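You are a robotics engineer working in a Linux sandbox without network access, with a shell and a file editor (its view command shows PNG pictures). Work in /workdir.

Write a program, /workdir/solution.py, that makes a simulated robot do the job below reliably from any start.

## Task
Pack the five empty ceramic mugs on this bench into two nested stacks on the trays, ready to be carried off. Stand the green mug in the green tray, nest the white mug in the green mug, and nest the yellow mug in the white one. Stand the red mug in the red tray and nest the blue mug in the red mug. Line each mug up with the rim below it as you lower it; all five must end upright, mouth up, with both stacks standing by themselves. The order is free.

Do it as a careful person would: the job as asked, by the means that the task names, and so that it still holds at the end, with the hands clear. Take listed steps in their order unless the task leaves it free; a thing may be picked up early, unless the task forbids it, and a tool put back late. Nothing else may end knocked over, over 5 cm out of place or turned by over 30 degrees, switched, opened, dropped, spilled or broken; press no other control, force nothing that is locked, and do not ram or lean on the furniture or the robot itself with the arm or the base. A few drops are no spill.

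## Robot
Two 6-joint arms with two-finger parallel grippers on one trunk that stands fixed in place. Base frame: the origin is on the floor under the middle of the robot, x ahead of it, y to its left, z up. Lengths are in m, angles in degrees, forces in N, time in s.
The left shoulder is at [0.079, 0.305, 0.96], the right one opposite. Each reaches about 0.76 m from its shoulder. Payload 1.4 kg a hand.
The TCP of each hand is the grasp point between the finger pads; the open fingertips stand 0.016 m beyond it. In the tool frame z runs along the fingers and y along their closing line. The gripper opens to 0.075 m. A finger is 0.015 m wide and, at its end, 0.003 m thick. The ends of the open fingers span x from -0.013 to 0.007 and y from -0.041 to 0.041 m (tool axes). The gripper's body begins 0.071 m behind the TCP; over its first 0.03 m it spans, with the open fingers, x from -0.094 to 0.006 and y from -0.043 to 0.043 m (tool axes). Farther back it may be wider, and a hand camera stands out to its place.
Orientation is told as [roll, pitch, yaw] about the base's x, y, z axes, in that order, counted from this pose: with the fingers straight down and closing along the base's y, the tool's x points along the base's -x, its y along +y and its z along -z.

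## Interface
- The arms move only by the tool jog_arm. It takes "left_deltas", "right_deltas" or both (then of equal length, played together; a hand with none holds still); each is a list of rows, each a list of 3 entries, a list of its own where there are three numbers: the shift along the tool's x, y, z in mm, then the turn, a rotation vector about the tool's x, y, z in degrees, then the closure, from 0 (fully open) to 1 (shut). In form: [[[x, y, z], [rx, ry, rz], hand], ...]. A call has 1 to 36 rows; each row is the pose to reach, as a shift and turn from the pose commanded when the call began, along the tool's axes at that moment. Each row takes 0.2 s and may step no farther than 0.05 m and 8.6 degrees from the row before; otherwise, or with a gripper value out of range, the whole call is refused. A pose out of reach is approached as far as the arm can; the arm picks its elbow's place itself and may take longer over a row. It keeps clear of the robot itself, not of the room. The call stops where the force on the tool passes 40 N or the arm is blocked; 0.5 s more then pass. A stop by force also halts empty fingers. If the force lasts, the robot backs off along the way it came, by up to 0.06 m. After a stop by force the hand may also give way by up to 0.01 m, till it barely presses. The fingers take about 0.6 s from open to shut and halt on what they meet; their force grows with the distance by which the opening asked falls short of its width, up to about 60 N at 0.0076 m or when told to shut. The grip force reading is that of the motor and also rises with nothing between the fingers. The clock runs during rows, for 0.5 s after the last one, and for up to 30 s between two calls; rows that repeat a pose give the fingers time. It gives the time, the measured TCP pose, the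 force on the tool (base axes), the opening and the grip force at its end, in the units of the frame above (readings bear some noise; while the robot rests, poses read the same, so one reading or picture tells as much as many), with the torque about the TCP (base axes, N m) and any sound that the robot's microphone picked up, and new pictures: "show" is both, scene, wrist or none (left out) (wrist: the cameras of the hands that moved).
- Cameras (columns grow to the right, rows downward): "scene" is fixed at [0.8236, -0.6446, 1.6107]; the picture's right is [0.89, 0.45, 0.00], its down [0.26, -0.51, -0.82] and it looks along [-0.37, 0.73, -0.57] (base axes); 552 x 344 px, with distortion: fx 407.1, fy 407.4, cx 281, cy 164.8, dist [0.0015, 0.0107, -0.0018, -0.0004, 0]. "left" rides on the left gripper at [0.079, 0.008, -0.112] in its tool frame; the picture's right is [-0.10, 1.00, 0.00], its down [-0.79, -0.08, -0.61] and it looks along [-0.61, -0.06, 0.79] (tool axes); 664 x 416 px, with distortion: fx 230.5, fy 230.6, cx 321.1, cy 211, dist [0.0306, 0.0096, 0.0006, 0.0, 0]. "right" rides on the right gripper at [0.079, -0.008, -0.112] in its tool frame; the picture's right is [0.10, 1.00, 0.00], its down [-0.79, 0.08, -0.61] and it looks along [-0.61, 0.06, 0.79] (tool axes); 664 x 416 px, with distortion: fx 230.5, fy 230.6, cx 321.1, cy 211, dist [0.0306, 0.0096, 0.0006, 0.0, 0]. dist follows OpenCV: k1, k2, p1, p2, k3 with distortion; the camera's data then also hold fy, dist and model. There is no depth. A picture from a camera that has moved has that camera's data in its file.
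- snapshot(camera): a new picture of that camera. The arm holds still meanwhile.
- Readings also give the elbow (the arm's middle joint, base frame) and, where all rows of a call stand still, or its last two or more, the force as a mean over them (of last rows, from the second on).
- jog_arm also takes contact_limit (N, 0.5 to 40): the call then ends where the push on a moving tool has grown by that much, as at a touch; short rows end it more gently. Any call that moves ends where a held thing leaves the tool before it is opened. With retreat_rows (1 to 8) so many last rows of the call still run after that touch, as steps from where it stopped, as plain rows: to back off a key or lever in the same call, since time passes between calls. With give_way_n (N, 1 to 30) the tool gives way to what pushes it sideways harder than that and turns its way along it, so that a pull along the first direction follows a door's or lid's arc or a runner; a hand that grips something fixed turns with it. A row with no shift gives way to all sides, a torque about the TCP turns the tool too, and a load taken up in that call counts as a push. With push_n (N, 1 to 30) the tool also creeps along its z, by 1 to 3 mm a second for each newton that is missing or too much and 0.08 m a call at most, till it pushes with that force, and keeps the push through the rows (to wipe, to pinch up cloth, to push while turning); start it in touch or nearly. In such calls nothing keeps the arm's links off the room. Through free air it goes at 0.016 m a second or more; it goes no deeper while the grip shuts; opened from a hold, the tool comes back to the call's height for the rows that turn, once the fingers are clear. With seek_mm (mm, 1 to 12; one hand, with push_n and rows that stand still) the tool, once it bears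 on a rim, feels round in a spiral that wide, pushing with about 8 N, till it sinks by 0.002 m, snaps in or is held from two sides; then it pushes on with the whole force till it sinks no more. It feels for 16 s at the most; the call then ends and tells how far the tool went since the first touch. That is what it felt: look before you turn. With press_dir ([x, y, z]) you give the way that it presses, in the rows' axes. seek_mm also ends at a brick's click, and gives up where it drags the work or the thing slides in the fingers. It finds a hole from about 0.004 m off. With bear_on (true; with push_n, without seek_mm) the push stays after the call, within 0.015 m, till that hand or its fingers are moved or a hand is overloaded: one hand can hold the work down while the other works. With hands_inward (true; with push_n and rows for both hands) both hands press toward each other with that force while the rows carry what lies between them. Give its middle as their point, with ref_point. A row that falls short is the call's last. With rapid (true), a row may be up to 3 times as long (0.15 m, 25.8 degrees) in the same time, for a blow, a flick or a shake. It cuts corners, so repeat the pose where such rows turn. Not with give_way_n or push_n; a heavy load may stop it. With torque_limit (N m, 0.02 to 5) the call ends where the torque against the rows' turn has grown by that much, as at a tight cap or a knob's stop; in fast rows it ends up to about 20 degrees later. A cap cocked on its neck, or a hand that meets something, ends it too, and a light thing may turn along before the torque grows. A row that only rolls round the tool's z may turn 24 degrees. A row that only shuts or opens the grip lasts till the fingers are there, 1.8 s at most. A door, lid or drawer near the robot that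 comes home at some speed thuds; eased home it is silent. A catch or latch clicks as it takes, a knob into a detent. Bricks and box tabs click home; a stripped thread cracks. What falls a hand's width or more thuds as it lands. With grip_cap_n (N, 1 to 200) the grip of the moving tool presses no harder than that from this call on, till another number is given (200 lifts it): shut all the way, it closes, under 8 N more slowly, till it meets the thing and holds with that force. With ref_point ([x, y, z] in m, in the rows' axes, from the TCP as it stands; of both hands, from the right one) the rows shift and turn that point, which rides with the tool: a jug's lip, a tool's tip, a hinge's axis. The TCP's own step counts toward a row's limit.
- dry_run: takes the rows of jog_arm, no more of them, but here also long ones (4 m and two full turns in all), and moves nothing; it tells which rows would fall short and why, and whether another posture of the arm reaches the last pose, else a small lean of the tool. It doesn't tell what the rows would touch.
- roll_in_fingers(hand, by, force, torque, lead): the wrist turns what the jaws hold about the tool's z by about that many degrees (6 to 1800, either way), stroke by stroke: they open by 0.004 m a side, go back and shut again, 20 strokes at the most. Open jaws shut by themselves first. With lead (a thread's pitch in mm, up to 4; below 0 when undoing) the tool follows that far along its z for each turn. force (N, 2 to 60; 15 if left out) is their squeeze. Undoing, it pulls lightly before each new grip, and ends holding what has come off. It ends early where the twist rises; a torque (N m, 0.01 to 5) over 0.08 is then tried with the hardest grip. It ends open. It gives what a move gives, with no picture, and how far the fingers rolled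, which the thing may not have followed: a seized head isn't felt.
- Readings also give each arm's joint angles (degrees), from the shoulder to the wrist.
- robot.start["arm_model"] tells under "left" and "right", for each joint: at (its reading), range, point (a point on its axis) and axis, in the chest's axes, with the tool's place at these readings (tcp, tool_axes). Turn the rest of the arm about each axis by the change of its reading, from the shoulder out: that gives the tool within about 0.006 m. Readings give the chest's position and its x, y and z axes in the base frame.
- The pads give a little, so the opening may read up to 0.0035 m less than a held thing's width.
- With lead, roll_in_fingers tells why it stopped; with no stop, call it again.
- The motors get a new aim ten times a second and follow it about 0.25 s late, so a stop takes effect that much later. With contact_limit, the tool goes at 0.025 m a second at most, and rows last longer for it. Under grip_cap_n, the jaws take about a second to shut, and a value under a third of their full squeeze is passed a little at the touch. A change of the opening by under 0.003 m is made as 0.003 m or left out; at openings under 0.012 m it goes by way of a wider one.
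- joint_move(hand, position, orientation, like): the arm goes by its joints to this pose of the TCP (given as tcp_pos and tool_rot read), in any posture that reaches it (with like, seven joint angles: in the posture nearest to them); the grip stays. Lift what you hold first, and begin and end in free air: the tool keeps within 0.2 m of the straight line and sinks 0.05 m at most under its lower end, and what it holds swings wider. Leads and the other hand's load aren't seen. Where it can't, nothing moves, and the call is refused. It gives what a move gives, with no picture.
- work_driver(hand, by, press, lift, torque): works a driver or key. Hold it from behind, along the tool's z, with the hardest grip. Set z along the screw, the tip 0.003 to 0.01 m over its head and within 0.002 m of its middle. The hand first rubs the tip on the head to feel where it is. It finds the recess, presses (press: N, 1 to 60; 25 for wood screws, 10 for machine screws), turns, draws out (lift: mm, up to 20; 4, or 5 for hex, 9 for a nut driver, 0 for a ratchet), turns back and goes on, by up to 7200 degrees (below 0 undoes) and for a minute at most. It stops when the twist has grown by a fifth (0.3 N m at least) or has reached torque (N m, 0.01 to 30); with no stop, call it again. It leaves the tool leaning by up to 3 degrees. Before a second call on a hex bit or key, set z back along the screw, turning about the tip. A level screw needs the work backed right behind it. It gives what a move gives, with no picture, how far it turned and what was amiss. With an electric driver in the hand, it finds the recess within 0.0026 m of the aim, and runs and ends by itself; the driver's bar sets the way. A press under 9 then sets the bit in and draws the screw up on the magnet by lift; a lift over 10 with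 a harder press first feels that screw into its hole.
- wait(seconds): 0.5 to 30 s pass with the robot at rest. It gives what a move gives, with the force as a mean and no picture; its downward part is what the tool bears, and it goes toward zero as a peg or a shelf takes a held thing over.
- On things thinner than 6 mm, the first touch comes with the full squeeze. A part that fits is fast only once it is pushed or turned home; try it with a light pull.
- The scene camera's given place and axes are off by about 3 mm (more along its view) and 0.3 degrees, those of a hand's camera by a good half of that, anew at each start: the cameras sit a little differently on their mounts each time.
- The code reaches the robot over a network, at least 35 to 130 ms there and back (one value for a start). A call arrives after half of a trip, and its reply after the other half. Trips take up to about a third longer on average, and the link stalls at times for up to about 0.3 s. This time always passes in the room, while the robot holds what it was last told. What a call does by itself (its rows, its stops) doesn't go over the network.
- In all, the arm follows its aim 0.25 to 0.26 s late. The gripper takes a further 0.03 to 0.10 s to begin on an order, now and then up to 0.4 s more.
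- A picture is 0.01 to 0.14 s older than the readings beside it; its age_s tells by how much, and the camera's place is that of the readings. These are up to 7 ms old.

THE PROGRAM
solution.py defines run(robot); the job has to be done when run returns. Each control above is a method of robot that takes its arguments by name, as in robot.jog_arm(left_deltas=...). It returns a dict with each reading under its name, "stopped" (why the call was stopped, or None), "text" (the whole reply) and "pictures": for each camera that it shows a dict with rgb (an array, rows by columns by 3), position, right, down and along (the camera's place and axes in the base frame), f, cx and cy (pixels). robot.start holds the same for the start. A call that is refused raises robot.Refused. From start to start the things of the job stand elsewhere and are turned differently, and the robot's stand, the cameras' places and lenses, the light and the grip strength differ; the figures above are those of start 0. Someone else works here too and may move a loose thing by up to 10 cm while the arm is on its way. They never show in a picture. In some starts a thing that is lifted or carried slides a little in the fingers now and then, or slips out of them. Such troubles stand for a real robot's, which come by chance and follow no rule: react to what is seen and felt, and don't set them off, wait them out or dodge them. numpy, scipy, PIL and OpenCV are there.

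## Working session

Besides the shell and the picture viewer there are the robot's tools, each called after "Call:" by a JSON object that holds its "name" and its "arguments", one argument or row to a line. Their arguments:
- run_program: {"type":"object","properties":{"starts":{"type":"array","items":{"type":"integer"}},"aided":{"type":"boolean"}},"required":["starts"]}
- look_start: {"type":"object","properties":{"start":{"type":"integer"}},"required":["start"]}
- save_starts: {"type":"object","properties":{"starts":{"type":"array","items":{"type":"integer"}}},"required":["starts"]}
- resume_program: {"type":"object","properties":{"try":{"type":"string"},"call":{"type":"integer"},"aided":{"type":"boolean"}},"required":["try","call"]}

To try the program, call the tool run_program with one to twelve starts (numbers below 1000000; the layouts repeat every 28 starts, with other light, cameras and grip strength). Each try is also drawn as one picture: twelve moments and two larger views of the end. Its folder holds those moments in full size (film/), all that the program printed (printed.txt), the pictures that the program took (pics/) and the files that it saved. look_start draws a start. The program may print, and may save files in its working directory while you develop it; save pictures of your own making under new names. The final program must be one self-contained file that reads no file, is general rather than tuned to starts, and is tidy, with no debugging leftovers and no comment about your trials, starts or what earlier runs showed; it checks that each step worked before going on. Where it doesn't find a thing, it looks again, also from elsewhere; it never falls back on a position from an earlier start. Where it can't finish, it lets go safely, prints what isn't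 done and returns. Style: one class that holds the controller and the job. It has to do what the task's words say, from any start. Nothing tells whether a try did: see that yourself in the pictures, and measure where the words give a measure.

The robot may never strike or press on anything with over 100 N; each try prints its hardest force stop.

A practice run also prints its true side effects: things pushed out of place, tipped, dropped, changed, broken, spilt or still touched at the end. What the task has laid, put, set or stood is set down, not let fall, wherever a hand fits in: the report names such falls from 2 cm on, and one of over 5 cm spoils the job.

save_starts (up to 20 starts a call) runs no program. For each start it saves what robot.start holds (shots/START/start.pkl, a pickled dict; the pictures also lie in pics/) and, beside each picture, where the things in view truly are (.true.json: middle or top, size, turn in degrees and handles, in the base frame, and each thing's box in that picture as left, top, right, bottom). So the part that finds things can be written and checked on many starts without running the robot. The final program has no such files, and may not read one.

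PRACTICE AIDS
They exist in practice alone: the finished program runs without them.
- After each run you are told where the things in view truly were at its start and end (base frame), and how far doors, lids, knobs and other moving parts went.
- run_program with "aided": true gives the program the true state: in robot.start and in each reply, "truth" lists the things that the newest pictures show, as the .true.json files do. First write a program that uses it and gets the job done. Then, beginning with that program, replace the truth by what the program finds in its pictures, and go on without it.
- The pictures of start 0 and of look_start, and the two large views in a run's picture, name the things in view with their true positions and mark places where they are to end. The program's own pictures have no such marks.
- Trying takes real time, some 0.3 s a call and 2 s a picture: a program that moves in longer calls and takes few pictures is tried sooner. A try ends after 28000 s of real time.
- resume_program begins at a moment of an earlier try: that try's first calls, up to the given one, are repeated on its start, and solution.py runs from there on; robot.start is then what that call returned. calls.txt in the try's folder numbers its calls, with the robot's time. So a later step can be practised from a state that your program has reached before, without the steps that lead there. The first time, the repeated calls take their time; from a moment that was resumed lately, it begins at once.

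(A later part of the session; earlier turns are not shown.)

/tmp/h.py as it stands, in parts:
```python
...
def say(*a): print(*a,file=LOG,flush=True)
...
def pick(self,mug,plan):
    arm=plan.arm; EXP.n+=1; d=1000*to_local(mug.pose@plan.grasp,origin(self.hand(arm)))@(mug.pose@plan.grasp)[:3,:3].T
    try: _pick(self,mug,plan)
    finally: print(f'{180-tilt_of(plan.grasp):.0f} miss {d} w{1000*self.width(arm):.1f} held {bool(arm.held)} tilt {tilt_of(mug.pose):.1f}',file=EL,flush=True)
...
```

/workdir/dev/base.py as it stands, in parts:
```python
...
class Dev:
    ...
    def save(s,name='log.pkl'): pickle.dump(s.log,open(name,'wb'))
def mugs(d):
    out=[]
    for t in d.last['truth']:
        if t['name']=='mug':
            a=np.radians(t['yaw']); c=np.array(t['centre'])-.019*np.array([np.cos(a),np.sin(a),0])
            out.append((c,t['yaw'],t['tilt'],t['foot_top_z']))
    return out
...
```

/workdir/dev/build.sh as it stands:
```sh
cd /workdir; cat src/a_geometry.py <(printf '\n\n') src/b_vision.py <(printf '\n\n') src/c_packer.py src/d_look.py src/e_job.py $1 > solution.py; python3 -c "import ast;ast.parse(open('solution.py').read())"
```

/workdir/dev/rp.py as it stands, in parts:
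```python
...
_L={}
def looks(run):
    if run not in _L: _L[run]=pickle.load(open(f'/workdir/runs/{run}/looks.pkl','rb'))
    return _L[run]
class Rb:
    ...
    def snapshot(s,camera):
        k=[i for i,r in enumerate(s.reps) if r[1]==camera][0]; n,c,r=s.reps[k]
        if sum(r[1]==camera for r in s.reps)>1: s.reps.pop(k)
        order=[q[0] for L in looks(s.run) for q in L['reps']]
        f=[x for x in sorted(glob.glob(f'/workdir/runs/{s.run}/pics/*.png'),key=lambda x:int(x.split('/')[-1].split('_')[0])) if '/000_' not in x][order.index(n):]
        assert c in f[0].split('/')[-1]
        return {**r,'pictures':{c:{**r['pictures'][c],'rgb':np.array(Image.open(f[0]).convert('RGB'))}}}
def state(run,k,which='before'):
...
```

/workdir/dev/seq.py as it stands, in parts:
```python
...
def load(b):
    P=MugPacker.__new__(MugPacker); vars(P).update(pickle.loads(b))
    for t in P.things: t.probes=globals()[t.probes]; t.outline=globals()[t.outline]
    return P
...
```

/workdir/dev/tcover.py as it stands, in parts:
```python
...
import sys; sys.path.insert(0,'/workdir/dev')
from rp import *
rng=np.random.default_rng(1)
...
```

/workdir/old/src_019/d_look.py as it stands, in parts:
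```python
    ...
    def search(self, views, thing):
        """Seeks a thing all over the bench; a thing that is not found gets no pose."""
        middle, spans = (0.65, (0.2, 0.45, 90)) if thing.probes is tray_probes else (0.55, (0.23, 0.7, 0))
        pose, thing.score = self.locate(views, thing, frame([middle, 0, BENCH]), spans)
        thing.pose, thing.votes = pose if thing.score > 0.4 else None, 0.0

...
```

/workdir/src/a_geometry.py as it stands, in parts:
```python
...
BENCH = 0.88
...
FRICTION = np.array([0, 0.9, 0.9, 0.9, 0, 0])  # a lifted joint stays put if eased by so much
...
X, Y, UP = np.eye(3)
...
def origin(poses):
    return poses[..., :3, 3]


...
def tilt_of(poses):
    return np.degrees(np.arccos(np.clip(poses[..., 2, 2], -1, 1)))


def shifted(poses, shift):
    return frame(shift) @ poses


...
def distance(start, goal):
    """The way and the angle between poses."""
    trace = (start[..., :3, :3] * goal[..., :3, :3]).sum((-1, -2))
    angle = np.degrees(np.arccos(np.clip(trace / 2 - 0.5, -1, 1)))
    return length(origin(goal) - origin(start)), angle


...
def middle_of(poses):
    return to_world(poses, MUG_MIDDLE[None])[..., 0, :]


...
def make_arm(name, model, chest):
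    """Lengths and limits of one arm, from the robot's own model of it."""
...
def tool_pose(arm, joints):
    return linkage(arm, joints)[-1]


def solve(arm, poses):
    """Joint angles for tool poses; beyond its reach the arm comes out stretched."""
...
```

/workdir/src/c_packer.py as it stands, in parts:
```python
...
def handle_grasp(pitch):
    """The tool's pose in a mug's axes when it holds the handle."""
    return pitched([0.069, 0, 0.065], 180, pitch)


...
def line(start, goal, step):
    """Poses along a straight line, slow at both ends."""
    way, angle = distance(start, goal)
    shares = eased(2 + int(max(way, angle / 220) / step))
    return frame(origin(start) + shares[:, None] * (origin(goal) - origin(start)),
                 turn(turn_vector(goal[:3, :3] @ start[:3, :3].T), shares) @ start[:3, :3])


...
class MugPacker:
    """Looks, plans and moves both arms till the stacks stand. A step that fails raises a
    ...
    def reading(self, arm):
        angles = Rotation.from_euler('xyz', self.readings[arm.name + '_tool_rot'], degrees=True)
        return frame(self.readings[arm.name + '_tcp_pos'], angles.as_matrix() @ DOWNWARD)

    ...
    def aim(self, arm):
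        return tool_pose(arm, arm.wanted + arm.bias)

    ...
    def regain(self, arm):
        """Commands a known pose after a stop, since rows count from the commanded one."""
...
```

View /workdir/runs/047_start188/film.png

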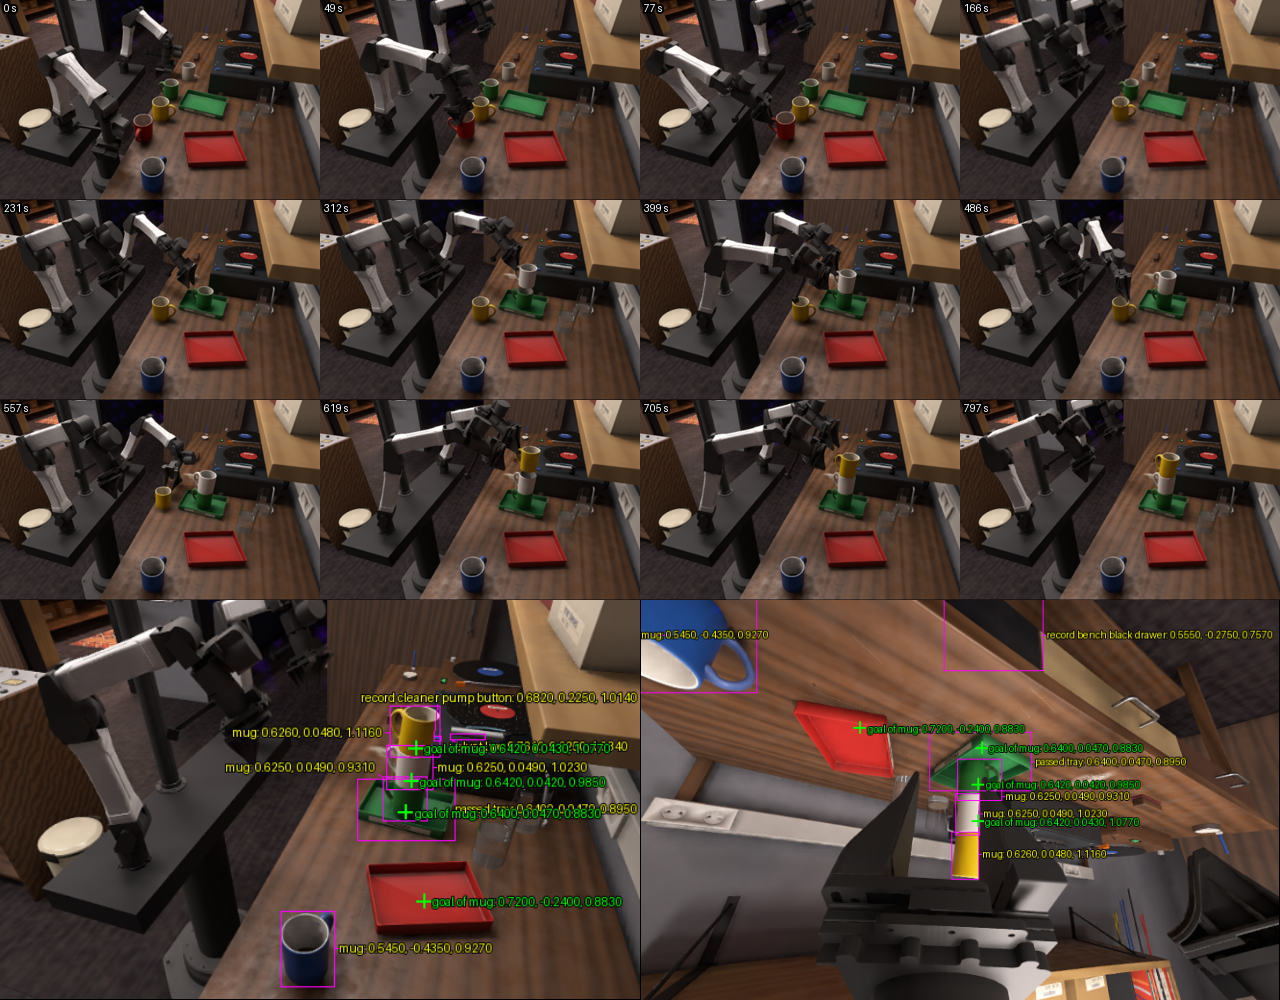

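View /workdir/runs/047_start197/film.png

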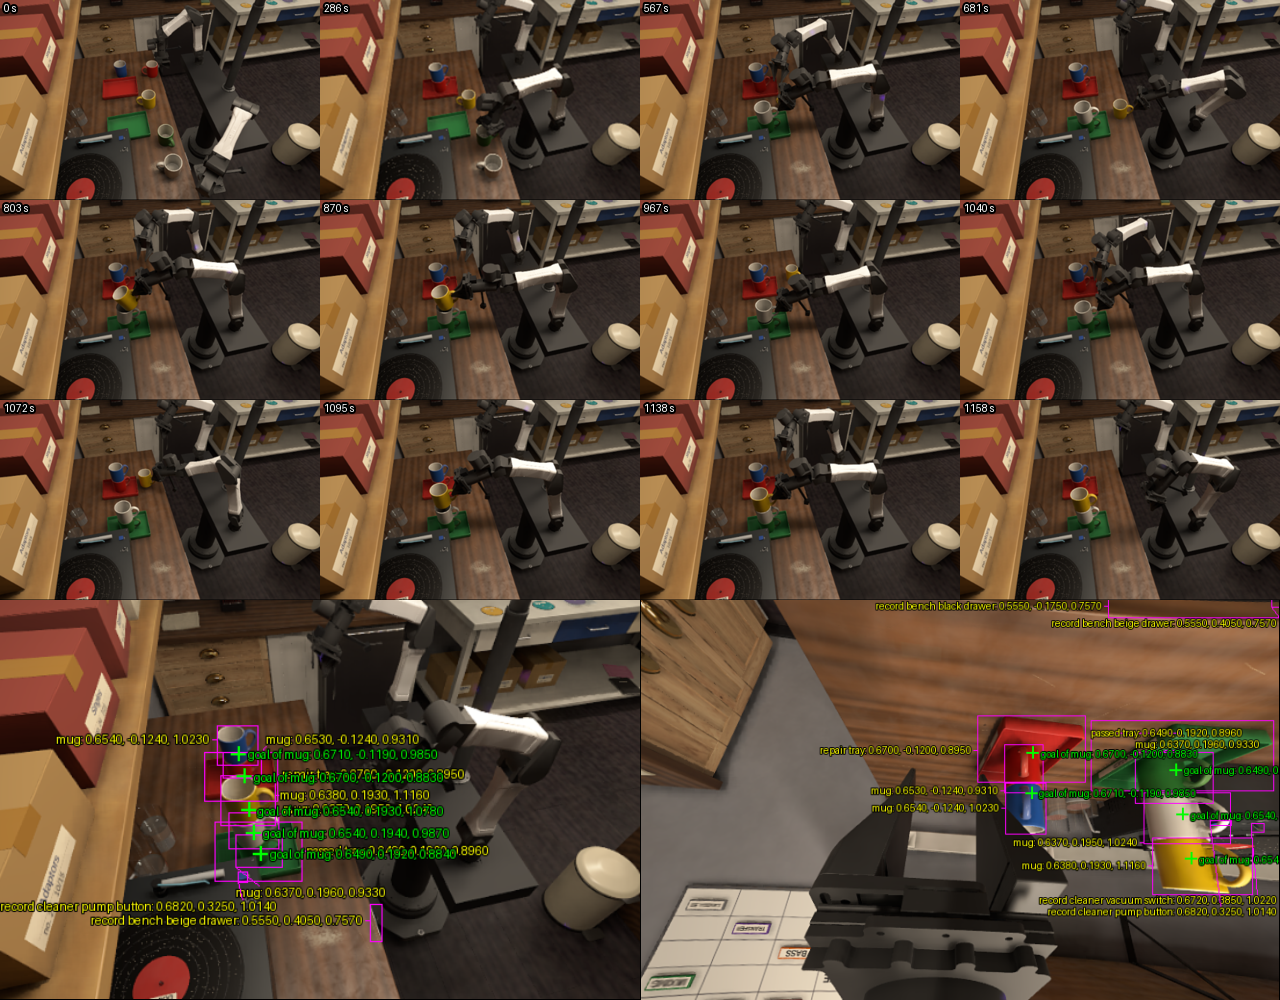

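```bash
cd /workdir; head -48 runs/047_start188/calls.txt | tr '\n' ';'; echo; ls runs/047_start188/pics/*.png | head -24 | xargs -n1 basename | tr '\n' ' '; echo; grep -n joint_move runs/047_start197/calls.txt; cat dev/hook_log.py; cat dev/mkresume.py
```

```text
1 1.9 s jog_arm;2 4.1 s jog_arm;3 5.9 s jog_arm;4 8.3 s jog_arm;5 8.4 s snapshot;6 8.6 s snapshot;7 8.8 s snapshot;8 28.1 s jog_arm;9 28.1 s snapshot;10 28.4 s snapshot;11 31.2 s jog_arm;12 32.4 s jog_arm;13 32.5 s snapshot;14 32.7 s snapshot;15 35.2 s jog_arm;16 37.2 s jog_arm;17 37.3 s snapshot;18 37.5 s snapshot;19 46.6 s jog_arm;20 48.6 s jog_arm;21 48.7 s snapshot;22 48.9 s snapshot;23 51.0 s jog_arm;24 52.8 s jog_arm;25 55.0 s jog_arm;26 56.6 s jog_arm;27 58.6 s jog_arm;28 58.7 s snapshot;29 59.0 s snapshot;30 64.4 s jog_arm;31 64.5 s snapshot;32 64.7 s snapshot;33 69.3 s jog_arm;34 70.5 s jog_arm;35 70.6 s snapshot;36 70.8 s snapshot;37 74.6 s jog_arm;38 76.6 s jog_arm;39 76.7 s snapshot;40 76.9 s snapshot;41 81.0 s jog_arm;42 81.8 s joint_move;43 83.8 s jog_arm;44 85.8 s jog_arm;45 88.3 s jog_arm;46 89.9 s jog_arm;47 90.9 s jog_arm;48 91.0 s snapshot;
000_left.png 000_right.png 000_scene.png 006_scene.png 007_left.png 008_right.png 011_scene.png 012_right.png 015_scene.png 016_right.png 019_scene.png 020_right.png 024_scene.png 025_right.png 032_scene.png 033_right.png 036_scene.png 037_right.png 041_scene.png 042_right.png 046_scene.png 047_right.png 057_scene.png 058_left.png 
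409:409 868.2 s joint_move
414:414 881.3 s joint_move
419:419 893.2 s joint_move
421:421 895.7 s joint_move
426:426 906.8 s joint_move


# ---- development logging
import pickle,copy,traceback,time as _t
np.set_printoptions(precision=1,suppress=True,linewidth=200)
LOG=open('log.txt','w'); LOOKS=[]; STATE=Record(clock=0,n=0,reps=[],depth=0,pics=0)
def say(*a): print(*a,file=LOG,flush=True)
class Spy:
    def __init__(s,r): s.r=r; s.start=r.start; s.Refused=r.Refused
    def __getattr__(s,k):
        def call(**kw):
            rep=getattr(s.r,k)(**kw); STATE.n+=1; STATE.clock=rep.get('clock')
            if k=='snapshot': STATE.reps.append((STATE.n,kw['camera'],{**rep,'_readings':{a:b for a,b in STATE.P.readings.items() if a not in('pictures','text','truth')},'pictures':{c:{a:b for a,b in p.items() if a!='rgb'} for c,p in rep['pictures'].items()}}))
            if rep.get('stopped'): say('   STOP',STATE.n,rep['stopped'])
            return rep
        return call
def true_mugs(reps):
    return [t for n,c,r in reps for t in r.get('truth',[]) if t['name']=='mug']
def wrap_method(name,brief=None):
    f=getattr(MugPacker,name)
    def g(self,*a,**k):
        say(f'{STATE.n:3} '+' '*STATE.depth+name,brief(self,*a) if brief else ''); STATE.depth+=1
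        try: return f(self,*a,**k)
        except RuntimeError as e: say('    '+' '*STATE.depth+'! '+name,e); raise
        finally: STATE.depth-=1
    setattr(MugPacker,name,g)
def wrap_look(name):
    f=getattr(MugPacker,name)
    def g(self,*a,**k):
        before=pickle.dumps({k:v for k,v in plain(self).items()}); STATE.reps=[]; old={c:m.pose for c,m in self.mugs.items()}; t=_t.process_time()
        try: return f(self,*a,**k)
        finally:
            args=[getattr(x,'colour',None) or getattr(x,'name',None) or x for x in a]
            LOOKS.append(dict(name=name,args=args,before=before,after=pickle.dumps(plain(self)),reps=STATE.reps))
            s=f'{STATE.n:3} '+' '*STATE.depth+f'{name}#{len(LOOKS)-1} {_t.process_time()-t:.0f}s'
            for c,m in self.mugs.items():
                if m.pose is not None and old[c] is not None:
                    w,an=distance(old[c],m.pose)
                    if w>.003 or an>5: s+=f' {c}~{1000*w:.0f}mm/{an:.0f}°'
            if name!='look': s+=' '+' '.join(f'{c[0]}{m.found:.0f}/{m.in_view}'+'P'*bool(m.placed)+('F%.0f'%tilt_of(m.pose))*m.fallen if m.pose is not None else c+'?' for c,m in self.mugs.items())
            for arm in self.arms.values():
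                if arm.held: m=arm.held; s+=f' held w{1000*self.width(arm):.1f} tilt{tilt_of(m.pose):.1f} z{1000*(origin(m.pose)[2]-BENCH):.0f} e{m.found:.0f}/{m.in_view} pitch{180-tilt_of(np.linalg.inv(arm.grip)):.0f}'
            for m in self.mugs.values():
                if m.level and not m.placed and m.pose is not None and m.below.pose is not None and length(origin(m.pose)-seat_in(m.below.pose))<.05: s+=f' {m.colour}-seat {1000*(origin(m.pose)-seat_in(m.below.pose))} t{tilt_of(m.pose):.1f}'
            say(s)
    setattr(MugPacker,name,g)
def plain(self):
    D={k:v for k,v in vars(self).items() if k not in('robot','readings','setbacks') and not callable(v)}
    D['readings']={k:v for k,v in self.readings.items() if k not in('pictures','text','truth')}
    D=copy.deepcopy(D)
    for t in D['things']: t.probes=t.probes.__name__; t.outline=t.outline.__name__
    return D
for n in('look','survey','review'): wrap_look(n)
wrap_method('advance',lambda s,m:m.colour)
wrap_method('pick',lambda s,m,p:f"{p.arm.name} {'handle' if p.by_handle else 'rim'} pitch {180-tilt_of(p.grasp):.0f} at {origin(m.pose)[:2]*100} yaw {yaw_of(m.pose):.0f} to {origin(p.goal)[:2]*100} yaw {yaw_of(p.goal):.0f}")
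for n in('set_down','put_aside','nest','lower','let_go','watch','empty_hand','swivel'):
    if hasattr(MugPacker,n): wrap_method(n)
def run(robot):
    t=_t.time(); c=_t.process_time()
    STATE.P=MugPacker(Spy(robot))
    try: STATE.P.run()
    except Exception: say(traceback.format_exc()[-700:]); print(traceback.format_exc()[-150:])
    finally: say('end',STATE.n,STATE.clock,f'{_t.time()-t:.0f}s cpu {_t.process_time()-c:.0f}s'); pickle.dump(LOOKS,open('looks.pkl','wb'))
"""mkresume.py RUN k [adopt arm] : builds solution.py that goes on from the state after look k"""
import sys; sys.path.insert(0,'/workdir/dev')
from seq import *
import base64,subprocess
run,k=sys.argv[1],int(sys.argv[2])
b=pickle.load(open(f'/workdir/dev/seq/{run}.pkl','rb'))[k][1] if run<'020' else looks(run)[k]['after']
print('last call of that look:',looks(run)[k]['reps'][-1][0])
code=open('/workdir/dev/hook_log.py').read()+f'''
import base64
def _survey(self):
    D=pickle.loads(base64.b64decode({base64.b64encode(b)!r})); D.pop('setbacks',None); D['readings'].update(self.readings); vars(self).update(D)
    for t in self.things: t.probes=globals()[t.probes]; t.outline=globals()[t.outline]
    for n in {sys.argv[3:]!r}: self.arms[n].load=0.; self.adopt_reading(self.arms[n])
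    if 'RESUME' in globals(): return RESUME(self)
    for arm in self.arms.values(): self.empty_hand(arm)
    self.review()
MugPacker.survey=_survey
'''
open('/tmp/hook_r.py','w').write(code); subprocess.run(['bash','/workdir/dev/build.sh','/tmp/hook_r.py'])
```

```bash
cd /workdir; sed -n 362,440p runs/047_start197/calls.txt | sed 's/ s / /; s/snapshot/S/; s/jog_arm/J/' | tr '\n' ';'; echo; python3 - <<'E'
import glob,json,numpy as np,cv2
from PIL import Image
run='runs/047_start197'
snaps=[int(l.split()[0]) for l in open(run+'/calls.txt') if 'snapshot' in l]
fs=[f for f in sorted(glob.glob(run+'/pics/*.png'),key=lambda x:int(x.split('/')[-1].split('_')[0])) if '/000_' not in f]
print(len(snaps),len(fs))
T=[]
for n,f in zip(snaps,fs):
    if 380<=n<=436 and 'scene' in f:
        im=np.array(Image.open(f).convert('RGB'))[60:260,150:420]; im=cv2.resize(((im/255.)**.7*255).astype(np.uint8),None,fx=1.5,fy=1.5,interpolation=cv2.INTER_CUBIC); cv2.putText(im,str(n),(4,18),0,.6,(255,255,255),2); T.append(im)
    if 395<=n<=436 and 'left' in f: j=json.load(open(f[:-3]+'json')); print(n,np.round(j['position'],3),np.round(j['along'],2))
T+=[T[0]*0]*(-len(T)%4)
Image.fromarray(np.vstack([np.hstack(T[i:i+4]) for i in range(0,len(T),4)])).save('dev/s.png')
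E
```

```text
362 746.0 J;363 750.2 J;364 754.4 J;365 758.6 J;366 758.7 S;367 758.8 S;368 759.0 S;369 767.5 J;370 771.7 J;371 771.8 S;372 771.9 S;373 772.1 S;374 780.8 J;375 785.0 J;376 789.2 J;377 793.5 J;378 793.6 S;379 793.7 S;380 793.9 S;381 803.2 J;382 803.2 S;383 803.4 S;384 803.5 S;385 811.0 J;386 811.1 S;387 811.2 S;388 818.1 J;389 822.4 J;390 822.5 S;391 822.6 S;392 822.8 S;393 831.2 J;394 835.4 J;395 835.5 S;396 835.6 S;397 835.8 S;398 844.6 J;399 848.8 J;400 853.0 J;401 853.0 S;402 853.2 S;403 853.4 S;404 860.5 J;405 860.6 S;406 860.7 S;407 860.9 S;408 867.4 J;409 868.2 joint_move;410 870.0 J;411 870.1 S;412 870.2 S;413 880.6 J;414 881.3 joint_move;415 883.1 J;416 883.2 S;417 883.4 S;418 892.4 J;419 893.2 joint_move;420 894.9 J;421 895.7 joint_move;422 897.5 J;423 897.5 S;424 897.7 S;425 906.0 J;426 906.8 joint_move;427 908.6 J;428 908.7 S;429 908.8 S;430 916.6 J;431 918.0 J;432 919.2 J;433 921.0 J;434 923.1 J;435 924.7 J;436 926.7 J;437 926.8 S;438 926.9 S;439 934.9 J;440 939.1 J;
268 268
396 [0.478 0.225 1.072] [ 0.69 -0.16  0.71]
402 [0.476 0.223 1.073] [ 0.69 -0.16  0.71]
406 [0.476 0.222 1.086] [ 0.7  -0.16  0.7 ]
412 [0.468 0.225 1.103] [ 0.77 -0.17  0.61]
417 [ 0.369 -0.009  0.956] [ 0.62 -0.46  0.63]
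424 [ 0.317 -0.068  0.903] [ 0.53 -0.52  0.67]
429 [ 0.315 -0.068  0.903] [ 0.53 -0.52  0.67]
```

View /workdir/dev/s.png

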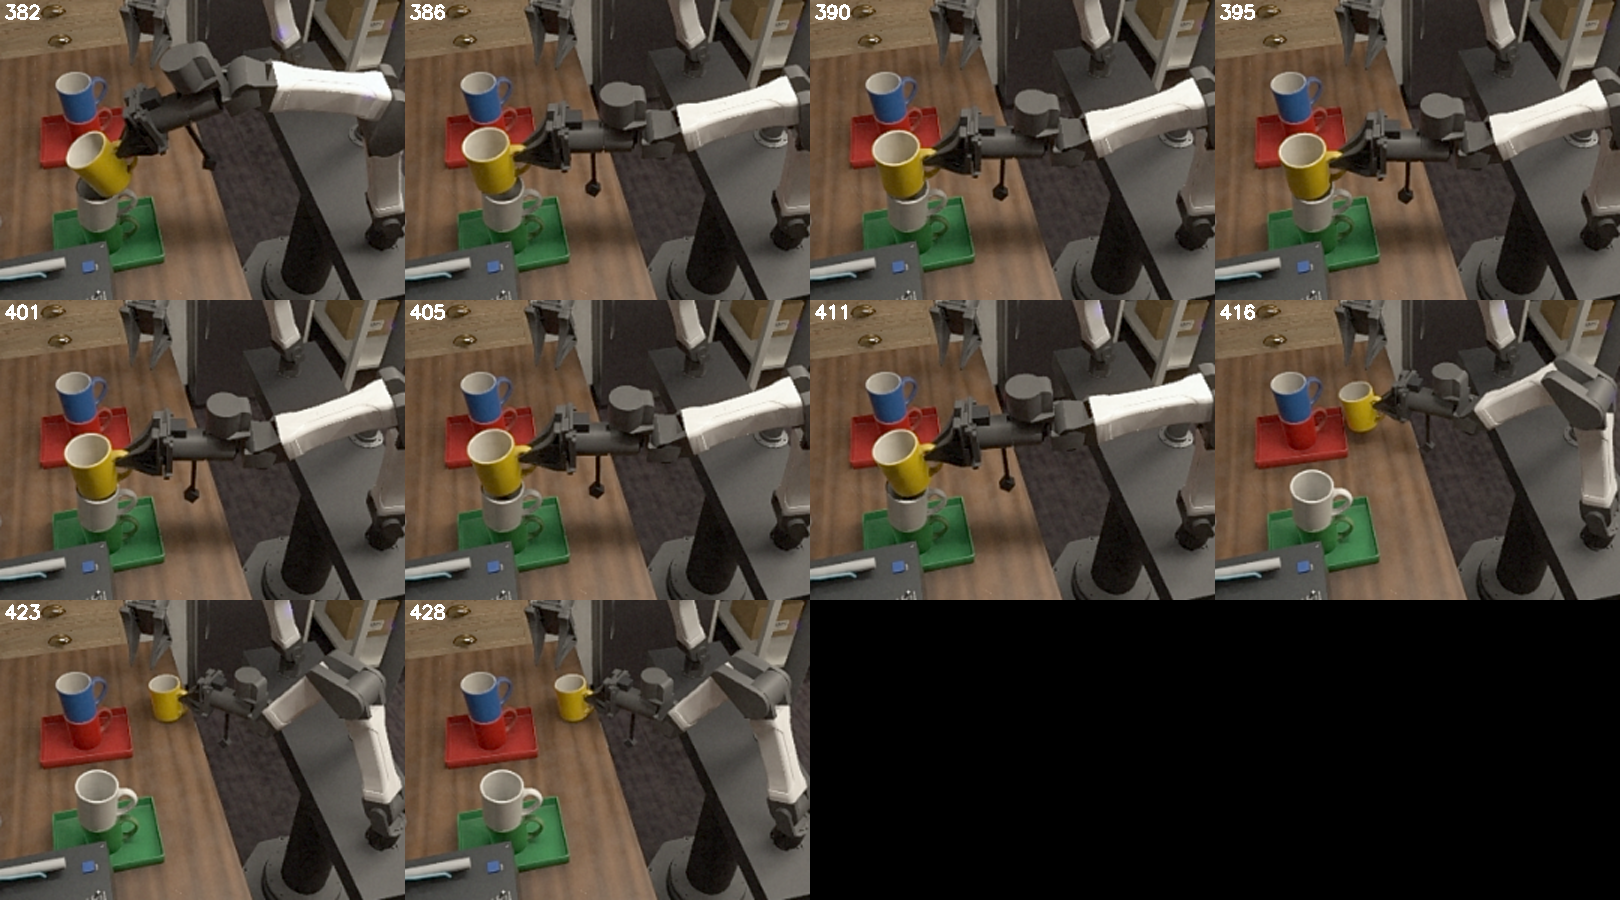

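```bash
cd /workdir; cat > solution.py <<'E'
import numpy as np
def run(robot):
    s=robot.start
    print({k:s[k] for k in('clock','right_tcp_pos','right_tool_rot','right_gripper_width','stopped') if k in s})
    for i in range(5):
        for c in('scene','right'): r=robot.snapshot(camera=c)
        print(r.get('clock'),[(t['centre'],t.get('tilt')) for t in r.get('truth',[]) if t['name']=='mug' and -.4<t['centre'][1]<-.12])
        if i>1: robot.wait(seconds=1)
E
```

```text
(no output)
```

Call:
{"name": "resume_program", "arguments": {
  "try": "047_start188",
  "call": 41,
  "aided": true
}}

```text
start 188: the program ran to its end; ended at 87 s after 13 calls; force stops 0; side effects: mug0 tipped; mug0 was dropped, not set down; picture: runs/048_start188/film.png
truly, at the start (base frame, m): mug middle [0.44, 0.075, 0.927], turned 170.0 degrees; passed tray top [0.64, 0.047, 0.883], turned -6.0 degrees; mug middle [0.495, 0.318, 0.927], turned 126.0 degrees; mug middle [0.474, -0.105, 0.927], turned 0.0 degrees; mug middle [0.426, -0.268, 0.927], turned -90.0 degrees; repair tray top [0.72, -0.24, 0.883], turned -160.0 degrees; mug middle [0.545, -0.435, 0.927], turned 72.0 degrees; record bench beige drawer middle [0.555, 0.305, 0.757], slid to 0.0 (shut 0.0, open 0.34); record bench black drawer middle [0.555, -0.275, 0.757], slid to 0.0 (shut 0.0, open 0.34); velvet brush middle [0.507, 0.605, 0.896], turned -90.0 degrees; record cleaner pump button middle [0.682, 0.225, 1.014], slid to -0.0 (shut 0.0, open 0.003); passed tray middle [0.64, 0.047, 0.895], turned -6.0 degrees; repair tray middle [0.72, -0.24, 0.895], turned -160.0 degrees
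truly, at the end (base frame, m): mug middle [0.44, 0.075, 0.927], turned 170.0 degrees; passed tray top [0.64, 0.047, 0.883], turned -6.0 degrees; mug middle [0.495, 0.318, 0.927], turned 126.0 degrees; mug middle [0.474, -0.105, 0.927], turned 0.0 degrees; repair tray top [0.72, -0.24, 0.883], turned -160.0 degrees; mug middle [0.545, -0.435, 0.927], turned 72.0 degrees; record bench black drawer middle [0.555, -0.275, 0.757], slid to -0.0 (shut 0.0, open 0.34); repair tray middle [0.72, -0.24, 0.895], turned -160.0 degrees; record cleaner vacuum switch middle [0.672, 0.285, 1.022], turned to -0.0 degrees (shut 0.0, open 50.0); record cleaner pump button middle [0.682, 0.225, 1.014], slid to -0.0 (shut 0.0, open 0.003); passed tray middle [0.64, 0.047, 0.895], turned -6.0 degrees; velvet brush middle [0.507, 0.605, 0.896], turned -90.0 degrees; record bench beige drawer middle [0.555, 0.305, 0.757], slid to 0.0 (shut 0.0, open 0.34); velvet lips middle [0.761, 0.225, 1.034], slid to -0.0 (shut 0.0, open 0.005); distilled water beaker middle [0.843, -0.075, 0.945], turned 0.0 degrees
truly, parts that move: record bench beige drawer slides from 0 (shut) to 340 (open) mm: 0 at the start, 0 to 0 on the way, 0 at the end; record bench black drawer slides from 0 (shut) to 340 (open) mm: 0 at the start, 0 to 0 on the way, -0 at the end; record cleaner pump button slides from 0 (shut) to 3 (open) mm: -0 at the start, -0 to -0 on the way, -0 at the end; velvet lips slides from 0 (shut) to 5 (open) mm: -0 at the start, -0 to -0 on the way, -0 at the end; record cleaner vacuum switch turns from 0 (shut) to 50 (open) degrees: -0 at the start, -0 to -0 on the way, -0 at the end
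{'clock': 81.0, 'right_tcp_pos': [0.4484, -0.259, 1.0301], 'right_tool_rot': [3.5, -64.8, 2.5], 'right_gripper_width': 0.0, 'stopped': 'stopped in row 8 (right hand): the held thing left the tool; the commanded pose is now the measured one'}
None []
None []
None []
None []
None []
```

```bash
cd /workdir; cp old/final_046.py solution.py; ls runs/048_start188/pics | tr '\n' ' '; cat runs/048_start188/calls.txt | tail -14 | tr '\n' ';'; python3 - <<'E'
import glob,json,numpy as np,cv2
from PIL import Image
key=lambda x:int(x.split('/')[-1].split('_')[0])
fs=sorted(glob.glob('runs/048_start188/pics/*.png'),key=key)[-10:][:4]
fs=['runs/047_start188/pics/046_scene.png','runs/047_start188/pics/047_right.png']+fs
T=[]
for f in fs:
    im=np.array(Image.open(f).convert('RGB').resize((552,344))); im=((im/255.)**.7*255).astype(np.uint8); cv2.putText(im,f[5:8]+f[-14:],(4,18),0,.6,(255,255,255),2); T.append(im)
Image.fromarray(np.hstack([np.vstack(T[i:i+2]) for i in range(0,len(T),2)])).save('dev/s.png')
E
```

```text
052_scene.json 052_scene.png 053_right.json 053_right.png 054_scene.json 054_scene.png 055_right.json 055_right.png 056_scene.json 056_scene.png 057_right.json 057_right.png 059_scene.json 059_scene.png 060_right.json 060_right.png 062_scene.json 062_scene.png 063_right.json 063_right.png 41 81.0 s jog_arm;42 81.1 s snapshot;43 81.2 s snapshot;44 81.3 s snapshot;45 81.4 s snapshot;46 81.6 s snapshot;47 81.7 s snapshot;48 83.3 s wait;49 83.4 s snapshot;50 83.5 s snapshot;51 85.1 s wait;52 85.2 s snapshot;53 85.3 s snapshot;54 86.9 s wait;
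```

View /workdir/dev/s.png

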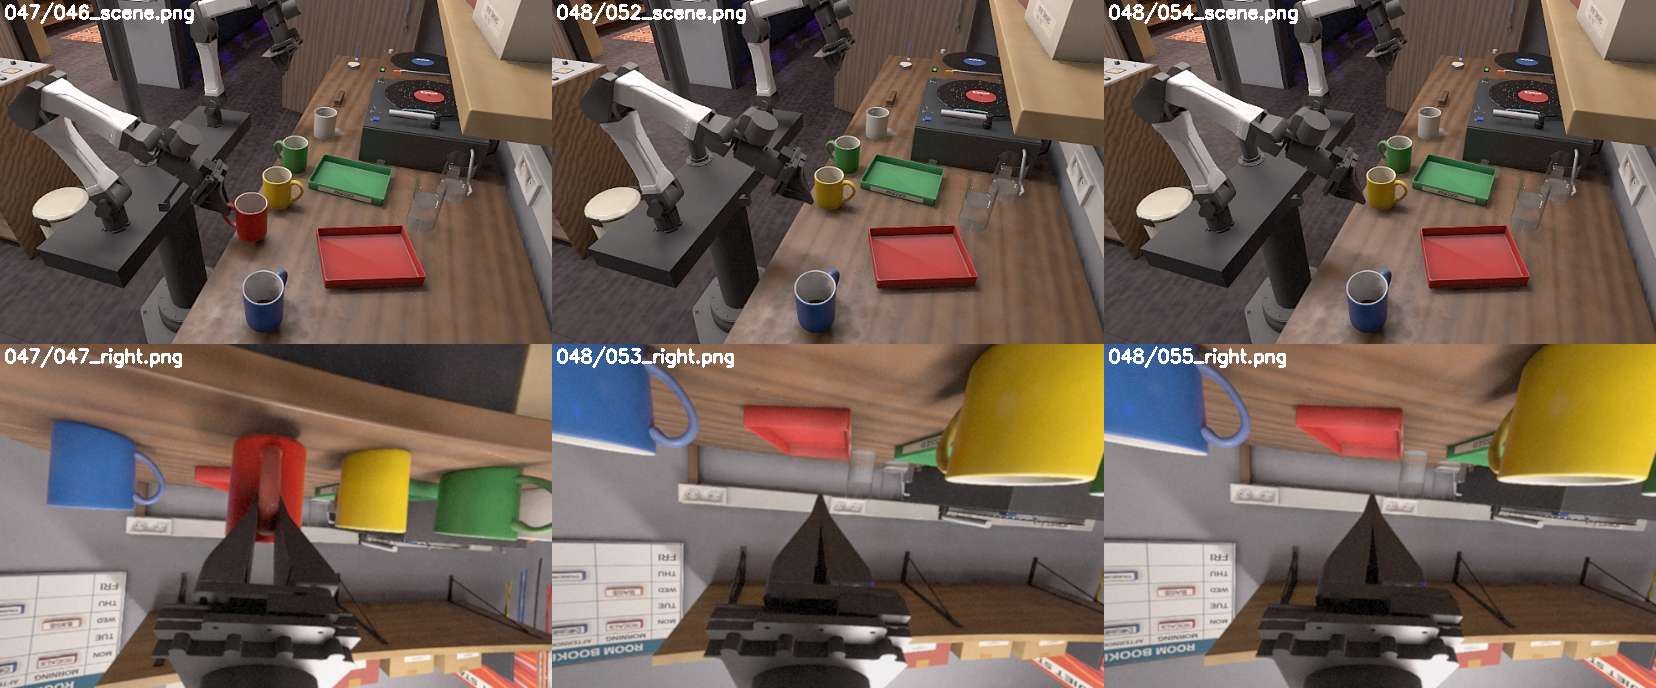

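```bash
cd /workdir; cat dev/hook_log.py > /tmp/h.py; cat >> /tmp/h.py <<'E'
_play=MugPacker.play
def play(self,arm,joints,load=None):
    if arm.held: say('   path',' '.join(f'{100*p[0]:.1f},{100*p[1]:.1f},{1000*(p[2]-BENCH):.0f}' for p in origin(tool_pose(arm,joints)@arm.grip)[::max(1,len(joints)//14)]),'rows',len(joints),'front',self.front,'brink',self.brink)
    return _play(self,arm,joints,load)
MugPacker.play=play
_nm=MugPacker.next_mug
MugPacker.next_mug=lambda self: None if self.mugs['red'].failures or self.mugs['red'].placed else _nm(self)
MugPacker.review=lambda self: None
E
bash dev/build.sh /tmp/h.py
```

```text
(no output)
```

Call:
{"name": "run_program", "arguments": {
  "starts": [188],
  "aided": true
}}

```text
start 188: the program ran to its end; ended at 107 s after 56 calls; force stops 0; side effects: none; picture: runs/049_start188/film.png
truly, at the start (base frame, m): mug middle [0.44, 0.075, 0.927], turned 170.0 degrees; passed tray top [0.64, 0.047, 0.883], turned -6.0 degrees; mug middle [0.495, 0.318, 0.927], turned 126.0 degrees; mug middle [0.474, -0.105, 0.927], turned 0.0 degrees; mug middle [0.426, -0.268, 0.927], turned -90.0 degrees; repair tray top [0.72, -0.24, 0.883], turned -160.0 degrees; mug middle [0.545, -0.435, 0.927], turned 72.0 degrees; record bench beige drawer middle [0.555, 0.305, 0.757], slid to 0.0 (shut 0.0, open 0.34); record bench black drawer middle [0.555, -0.275, 0.757], slid to 0.0 (shut 0.0, open 0.34); velvet brush middle [0.507, 0.605, 0.896], turned -90.0 degrees; record cleaner pump button middle [0.682, 0.225, 1.014], slid to -0.0 (shut 0.0, open 0.003); passed tray middle [0.64, 0.047, 0.895], turned -6.0 degrees; repair tray middle [0.72, -0.24, 0.895], turned -160.0 degrees
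truly, at the end (base frame, m): mug middle [0.44, 0.075, 0.927], turned 170.0 degrees; passed tray top [0.64, 0.047, 0.883], turned -6.0 degrees; mug middle [0.495, 0.318, 0.927], turned 126.0 degrees; mug middle [0.474, -0.105, 0.927], turned 0.0 degrees; mug middle [0.707, -0.244, 0.931], turned -171.0 degrees; repair tray top [0.72, -0.24, 0.883], turned -160.0 degrees; mug middle [0.545, -0.435, 0.927], turned 72.0 degrees; repair tray middle [0.72, -0.24, 0.895], turned -160.0 degrees; record bench black drawer middle [0.555, -0.275, 0.757], slid to 0.0 (shut 0.0, open 0.34); distilled water beaker middle [0.843, -0.075, 0.945], turned 0.0 degrees; passed tray middle [0.64, 0.047, 0.895], turned -6.0 degrees; record cleaner vacuum switch middle [0.672, 0.285, 1.022], turned to -0.0 degrees (shut 0.0, open 50.0); record cleaner pump button middle [0.682, 0.225, 1.014], slid to -0.0 (shut 0.0, open 0.003); velvet brush middle [0.507, 0.605, 0.896], turned -90.0 degrees; record bench beige drawer middle [0.555, 0.305, 0.757], slid to 0.0 (shut 0.0, open 0.34); record cleaner motor switch middle [0.672, 0.555, 1.022], turned to -0.0 degrees (shut 0.0, open 50.0)
truly, parts that move: record bench beige drawer slides from 0 (shut) to 340 (open) mm: 0 at the start, 0 to 0 on the way, 0 at the end; record bench black drawer slides from 0 (shut) to 340 (open) mm: 0 at the start, 0 to 0 on the way, 0 at the end; record cleaner pump button slides from 0 (shut) to 3 (open) mm: -0 at the start, -0 to -0 on the way, -0 at the end; velvet lips slides from 0 (shut) to 5 (open) mm: -0 at the start, -0 to -0 on the way, -0 at the end; record cleaner vacuum switch turns from 0 (shut) to 50 (open) degrees: -0 at the start, -0 to -0 on the way, -0 at the end; record cleaner motor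 switch turns from 0 (shut) to 50 (open) degrees: -0 at the start, -0 to -0 on the way, -0 at the end
Not in place: green mug, white mug, yellow mug, blue mug
```

```bash
cd /workdir; cp old/final_046.py solution.py; cat runs/049_start188/log.txt
```

```text
  7 survey#0 19s g172/243 w131/197 y149/203 r120/150 b126/152
  7 advance red
 10  look#1 1s
 14  look#2 1s
 14  pick right rim pitch 25 at [ 42.5 -25.1] yaw -90 to [ 43.5 -25.1] yaw -173
   path 42.4,-25.1,4 42.4,-25.1,8 42.4,-25.1,14 42.4,-25.1,21 42.4,-25.1,25 42.4,-25.1,27 rows 6 front 0.36499683588378956 brink 0.41499683588378955
 18   look#3 2s red~26mm/1° held w5.7 tilt1.1 z25 e80/114 pitch25
   path 42.1,-25.1,28 42.2,-25.1,28 42.4,-24.9,29 42.8,-24.7,30 43.2,-24.6,31 43.6,-24.5,32 43.9,-24.4,33 43.9,-24.4,34 43.9,-24.4,35 43.9,-24.4,35 43.8,-24.3,35 43.8,-24.3,35 43.8,-24.3,35 43.7,-24.4,35 43.7,-24.6,35 43.6,-24.7,35 43.6,-24.9,35 43.5,-25.1,35 43.5,-25.1,35 43.5,-25.1,25 rows 39 front 0.36499683588378956 brink 0.41499683588378955
 22  look#4 1s red~11mm/83° held w5.6 tilt0.9 z21 e90/109 pitch25
 22  set_down 
   path 43.4,-24.9,19 43.5,-25.0,12 43.5,-25.1,8 rows 3 front 0.36499683588378956 brink 0.41499683588378955
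   path 43.6,-25.1,11 43.5,-25.1,8 rows 2 front 0.36499683588378956 brink 0.41499683588378955
 24   lower 
   path 43.5,-25.1,6 43.5,-25.1,2 43.5,-25.1,-2 43.5,-25.1,-3 rows 4 front 0.36499683588378956 brink 0.41499683588378955
   path 43.5,-25.1,-3 43.5,-25.1,-3 43.5,-25.1,-3 43.5,-25.1,-3 43.5,-25.1,-3 43.5,-25.1,-3 43.5,-25.1,-3 rows 7 front 0.36499683588378956 brink 0.41499683588378955
 26   let_go 
   path 43.5,-25.1,-3 43.5,-25.1,-3 43.5,-25.1,-3 rows 3 front 0.36499683588378956 brink 0.41499683588378955
 30   look#5 1s red~3mm/0°
 30 advance red
 33  look#6 2s
 37  look#7 1s
 37  pick right handle pitch 55 at [ 43.8 -25.2] yaw -170 to [ 71.9 -23.9] yaw -175
   path 43.8,-25.3,3 43.8,-25.3,7 43.8,-25.3,14 43.8,-25.3,20 43.8,-25.3,24 43.8,-25.3,26 rows 6 front 0.36499683588378956 brink 0.41499683588378955
 41   look#8 1s red~16mm/1° held w13.5 tilt1.0 z15 e102/124 pitch55
   path 43.6,-25.1,25 43.8,-25.1,25 44.6,-25.1,26 45.8,-25.2,27 47.1,-25.2,29 48.5,-25.3,30 49.7,-25.4,32 50.4,-25.4,33 50.7,-25.4,33 50.7,-25.4,38 50.7,-25.4,49 50.7,-25.4,55 51.1,-25.4,55 52.1,-25.3,55 53.3,-25.2,55 54.3,-25.1,55 54.7,-25.1,55 rows 17 front 0.36499683588378956 brink 0.41499683588378955
 44  look#9 2s red~114mm/0° held w13.5 tilt1.0 z58 e98/124 pitch55
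   path 54.3,-24.8,62 54.5,-24.8,62 55.1,-24.7,62 56.0,-24.7,62 57.2,-24.6,62 58.6,-24.5,62 60.1,-24.4,62 61.7,-24.4,62 63.3,-24.3,62 64.7,-24.2,62 65.9,-24.2,62 66.8,-24.1,62 67.3,-24.1,62 67.5,-24.1,62 67.9,-24.1,61 69.0,-24.0,57 70.4,-24.0,53 71.5,-23.9,50 71.9,-23.9,48 rows 19 front 0.36499683588378956 brink 0.41499683588378955
 47  look#10 1s red~181mm/1° held w13.5 tilt0.2 z61 e94/128 pitch55
 47  set_down 
   path 72.0,-24.0,52 72.0,-24.0,41 72.0,-24.0,27 71.9,-24.0,16 71.9,-24.0,11 rows 5 front 0.36499683588378956 brink 0.41499683588378955
   path 71.9,-23.9,18 71.9,-24.0,14 71.9,-24.0,11 rows 3 front 0.36499683588378956 brink 0.41499683588378955
   path 72.0,-24.0,13 71.9,-24.0,11 rows 2 front 0.36499683588378956 brink 0.41499683588378955
 50   lower 
   path 71.9,-24.0,10 71.9,-24.0,6 71.9,-24.0,2 71.9,-24.0,0 rows 4 front 0.36499683588378956 brink 0.41499683588378955
   path 71.9,-24.0,0 71.9,-24.0,0 71.9,-24.0,0 71.9,-24.0,0 71.9,-24.0,0 71.9,-24.0,0 71.9,-24.0,0 rows 7 front 0.36499683588378956 brink 0.41499683588378955
 52   let_go 
   path 71.9,-24.0,0 71.9,-24.0,0 71.9,-24.0,0 rows 3 front 0.36499683588378956 brink 0.41499683588378955
 56   look#11 2s red~4mm/0°
 56 empty_hand 
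 56 empty_hand 
end 56 None 144s cpu 38s
```

```bash
cd /workdir; cat > dev/tslip.py <<'E'
import sys,re,os; sys.path.insert(0,'/workdir/dev')
from rp import *
for run in sorted(os.listdir('runs')):
    f=f'runs/{run}/log.txt'
    if run<'024' or not os.path.exists(f) or not os.path.exists(f'runs/{run}/looks.pkl'): continue
    Ls=open(f).read().split('\n'); pick=col=None; last=None
    for i,l in enumerate(Ls):
        if ' advance ' in l and '!' not in l: col=l.split()[-1]
        if ' pick ' in l and '!' not in l: pick=l; n=0
        m=re.search(r'look#(\d+)',l)
        if m: last=int(m[1]); n=(n+1) if pick else 0
        if '! advance it has slipped' in l:
            k=next((int(re.search(r'review#(\d+)',x)[1]) for x in Ls[i:] if 'review#' in x),None)
            if k is None: continue
            try:
                A,_=state(run,last,'after'); B,_=state(run,k,'after')
            except Exception as e: continue
            a=A.mugs[col].pose; b=B.mugs[col].pose; stop=[x for x in Ls[i-8:i] if 'STOP' in x]; row=re.search(r'row (\d+)',stop[-1])[1] if stop else '-'
            print(run[:3],run[9:],col[0],pick.split()[3],'look',n,'row',row,f'from d{100*(middle_of(a)[0]-A.front):.0f} z{1000*(origin(a)[2]-BENCH):.0f}','GONE' if b is None else f'to d{100*(middle_of(b)[0]-A.front):.0f} dy{100*(middle_of(b)-middle_of(a))[1]:.0f} tilt{tilt_of(b):.0f}')
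    _L.pop(run,None) if '_L' in globals() else None
E
sed -i 's/^from rp import \*/from rp import *\nfrom rp import _L/' dev/tslip.py; timeout 500 python3 dev/tslip.py
```

```text
029 114 w rim look 0 row 7 from d14 z-0 GONE
029 115 r handle look 1 row 7 from d14 z10 GONE
029 119 w handle look 1 row 7 from d19 z8 GONE
029 121 w handle look 1 row 7 from d19 z5 GONE
029 14 r handle look 1 row - from d7 z17 GONE
030 114 w handle look 1 row 8 from d12 z9 to d-19 dy-73 tilt84
030 115 r handle look 1 row 7 from d14 z8 to d12 dy-12 tilt90
030 115 w handle look 1 row 7 from d13 z1 to d10 dy-1 tilt0
030 118 b rim look 1 row 23 from d28 z13 to d23 dy-1 tilt0
030 118 b handle look 1 row 8 from d21 z20 to d23 dy15 tilt91
030 119 b handle look 1 row 7 from d11 z17 to d16 dy12 tilt89
030 119 y handle look 1 row 6 from d8 z11 to d5 dy-1 tilt2
034 123 g handle look 1 row 7 from d6 z18 to d6 dy4 tilt0
034 126 b handle look 1 row 7 from d11 z4 to d5 dy-8 tilt89
034 127 b handle look 1 row 9 from d11 z11 GONE
035 132 b rim look 1 row 6 from d17 z29 to d13 dy-2 tilt0
035 132 y rim look 2 row 7 from d8 z16 to d9 dy4 tilt0
035 132 b handle look 1 row 9 from d14 z9 to d4 dy3 tilt91
035 138 b rim look 0 row 7 from d34 z0 to d32 dy-1 tilt0
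035 139 g handle look 1 row 12 from d9 z10 to d14 dy3 tilt0
039 142 y rim look 1 row 6 from d17 z2 to d18 dy-1 tilt0
039 146 y handle look 1 row 9 from d13 z17 to d16 dy2 tilt0
041 129 b handle look 1 row 14 from d14 z9 to d10 dy19 tilt97
043 154 y rim look 1 row 20 from d9 z24 to d10 dy-4 tilt89
043 162 r handle look 1 row 5 from d6 z5 to d5 dy-1 tilt0
```

```bash
cd /workdir; cat > /tmp/h.py <<'E'

def run(robot):
    np.set_printoptions(precision=1,suppress=True,linewidth=200)
    s=dict(robot.start); P=MugPacker.__new__(MugPacker)
    if 'arm_model' not in s: s['arm_model']=MODEL
    P.robot=robot; P.readings=s
    arm=make_arm('left',MODEL['left'],CHEST); arm.bias=np.zeros(6); arm.held=Record(name='y'); arm.opening=0.; arm.load=1.
    arm.grip=np.linalg.inv(handle_grasp(np.array(90.)))
    r=robot.wait(seconds=.5); P.readings.update(r)
    P.regain(arm)
    home=shifted(P.aim(arm),.03*UP); out=[]
    J=robot.jog_arm
    for ease in(.9,1.4,1.9,2.5):
        FRICTION[1:4]=ease
        for dz in(0,.02,0,.02):
            try: P.play(arm,solve(arm,line(P.aim(arm),shifted(home,dz*UP),.006)),1.); st='ok'
            except RuntimeError as e: st='BLOCKED'
            w,a=distance(P.reading(arm),tool_pose(arm,arm.command))
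            print(ease,dz,st,f'off {1000*w:.0f}mm {a:.1f}°',arm.command-solve(arm,P.reading(arm)),'vs wanted',1000*(origin(P.reading(arm))-origin(shifted(home,dz*UP))))
E
python3 - <<'E'
import pickle,glob
f=[p for p in glob.glob('/workdir/shots/*/start.pkl') if int(p.split('/')[-2])%28==197%28][0]; s=pickle.load(open(f,'rb'))
open('/tmp/h.py','a').write(f"\nMODEL={s['arm_model']!r}\nCHEST={s['chest position']!r}\n"); print(f)
E
bash dev/build.sh /tmp/h.py; tail -c 300 solution.py
```

```text
/workdir/shots/281/start.pkl
, [0.0028, 1.0, 0.0], [0.0028, 1.0, 0.0], [-1.0, 0.0028, -0.0057], [0.0057, 0.0033, -1.0]], 'slides': [False, False, False, False, False, False, False], 'tcp': [0.307, -0.3004, -0.0754], 'tool_axes': [[-1.0, -0.003, -0.0057], [-0.003, 1.0, 0.0033], [0.0057, 0.0033, -1.0]]}}
CHEST=[0.0, 0.0, 0.9599]
```

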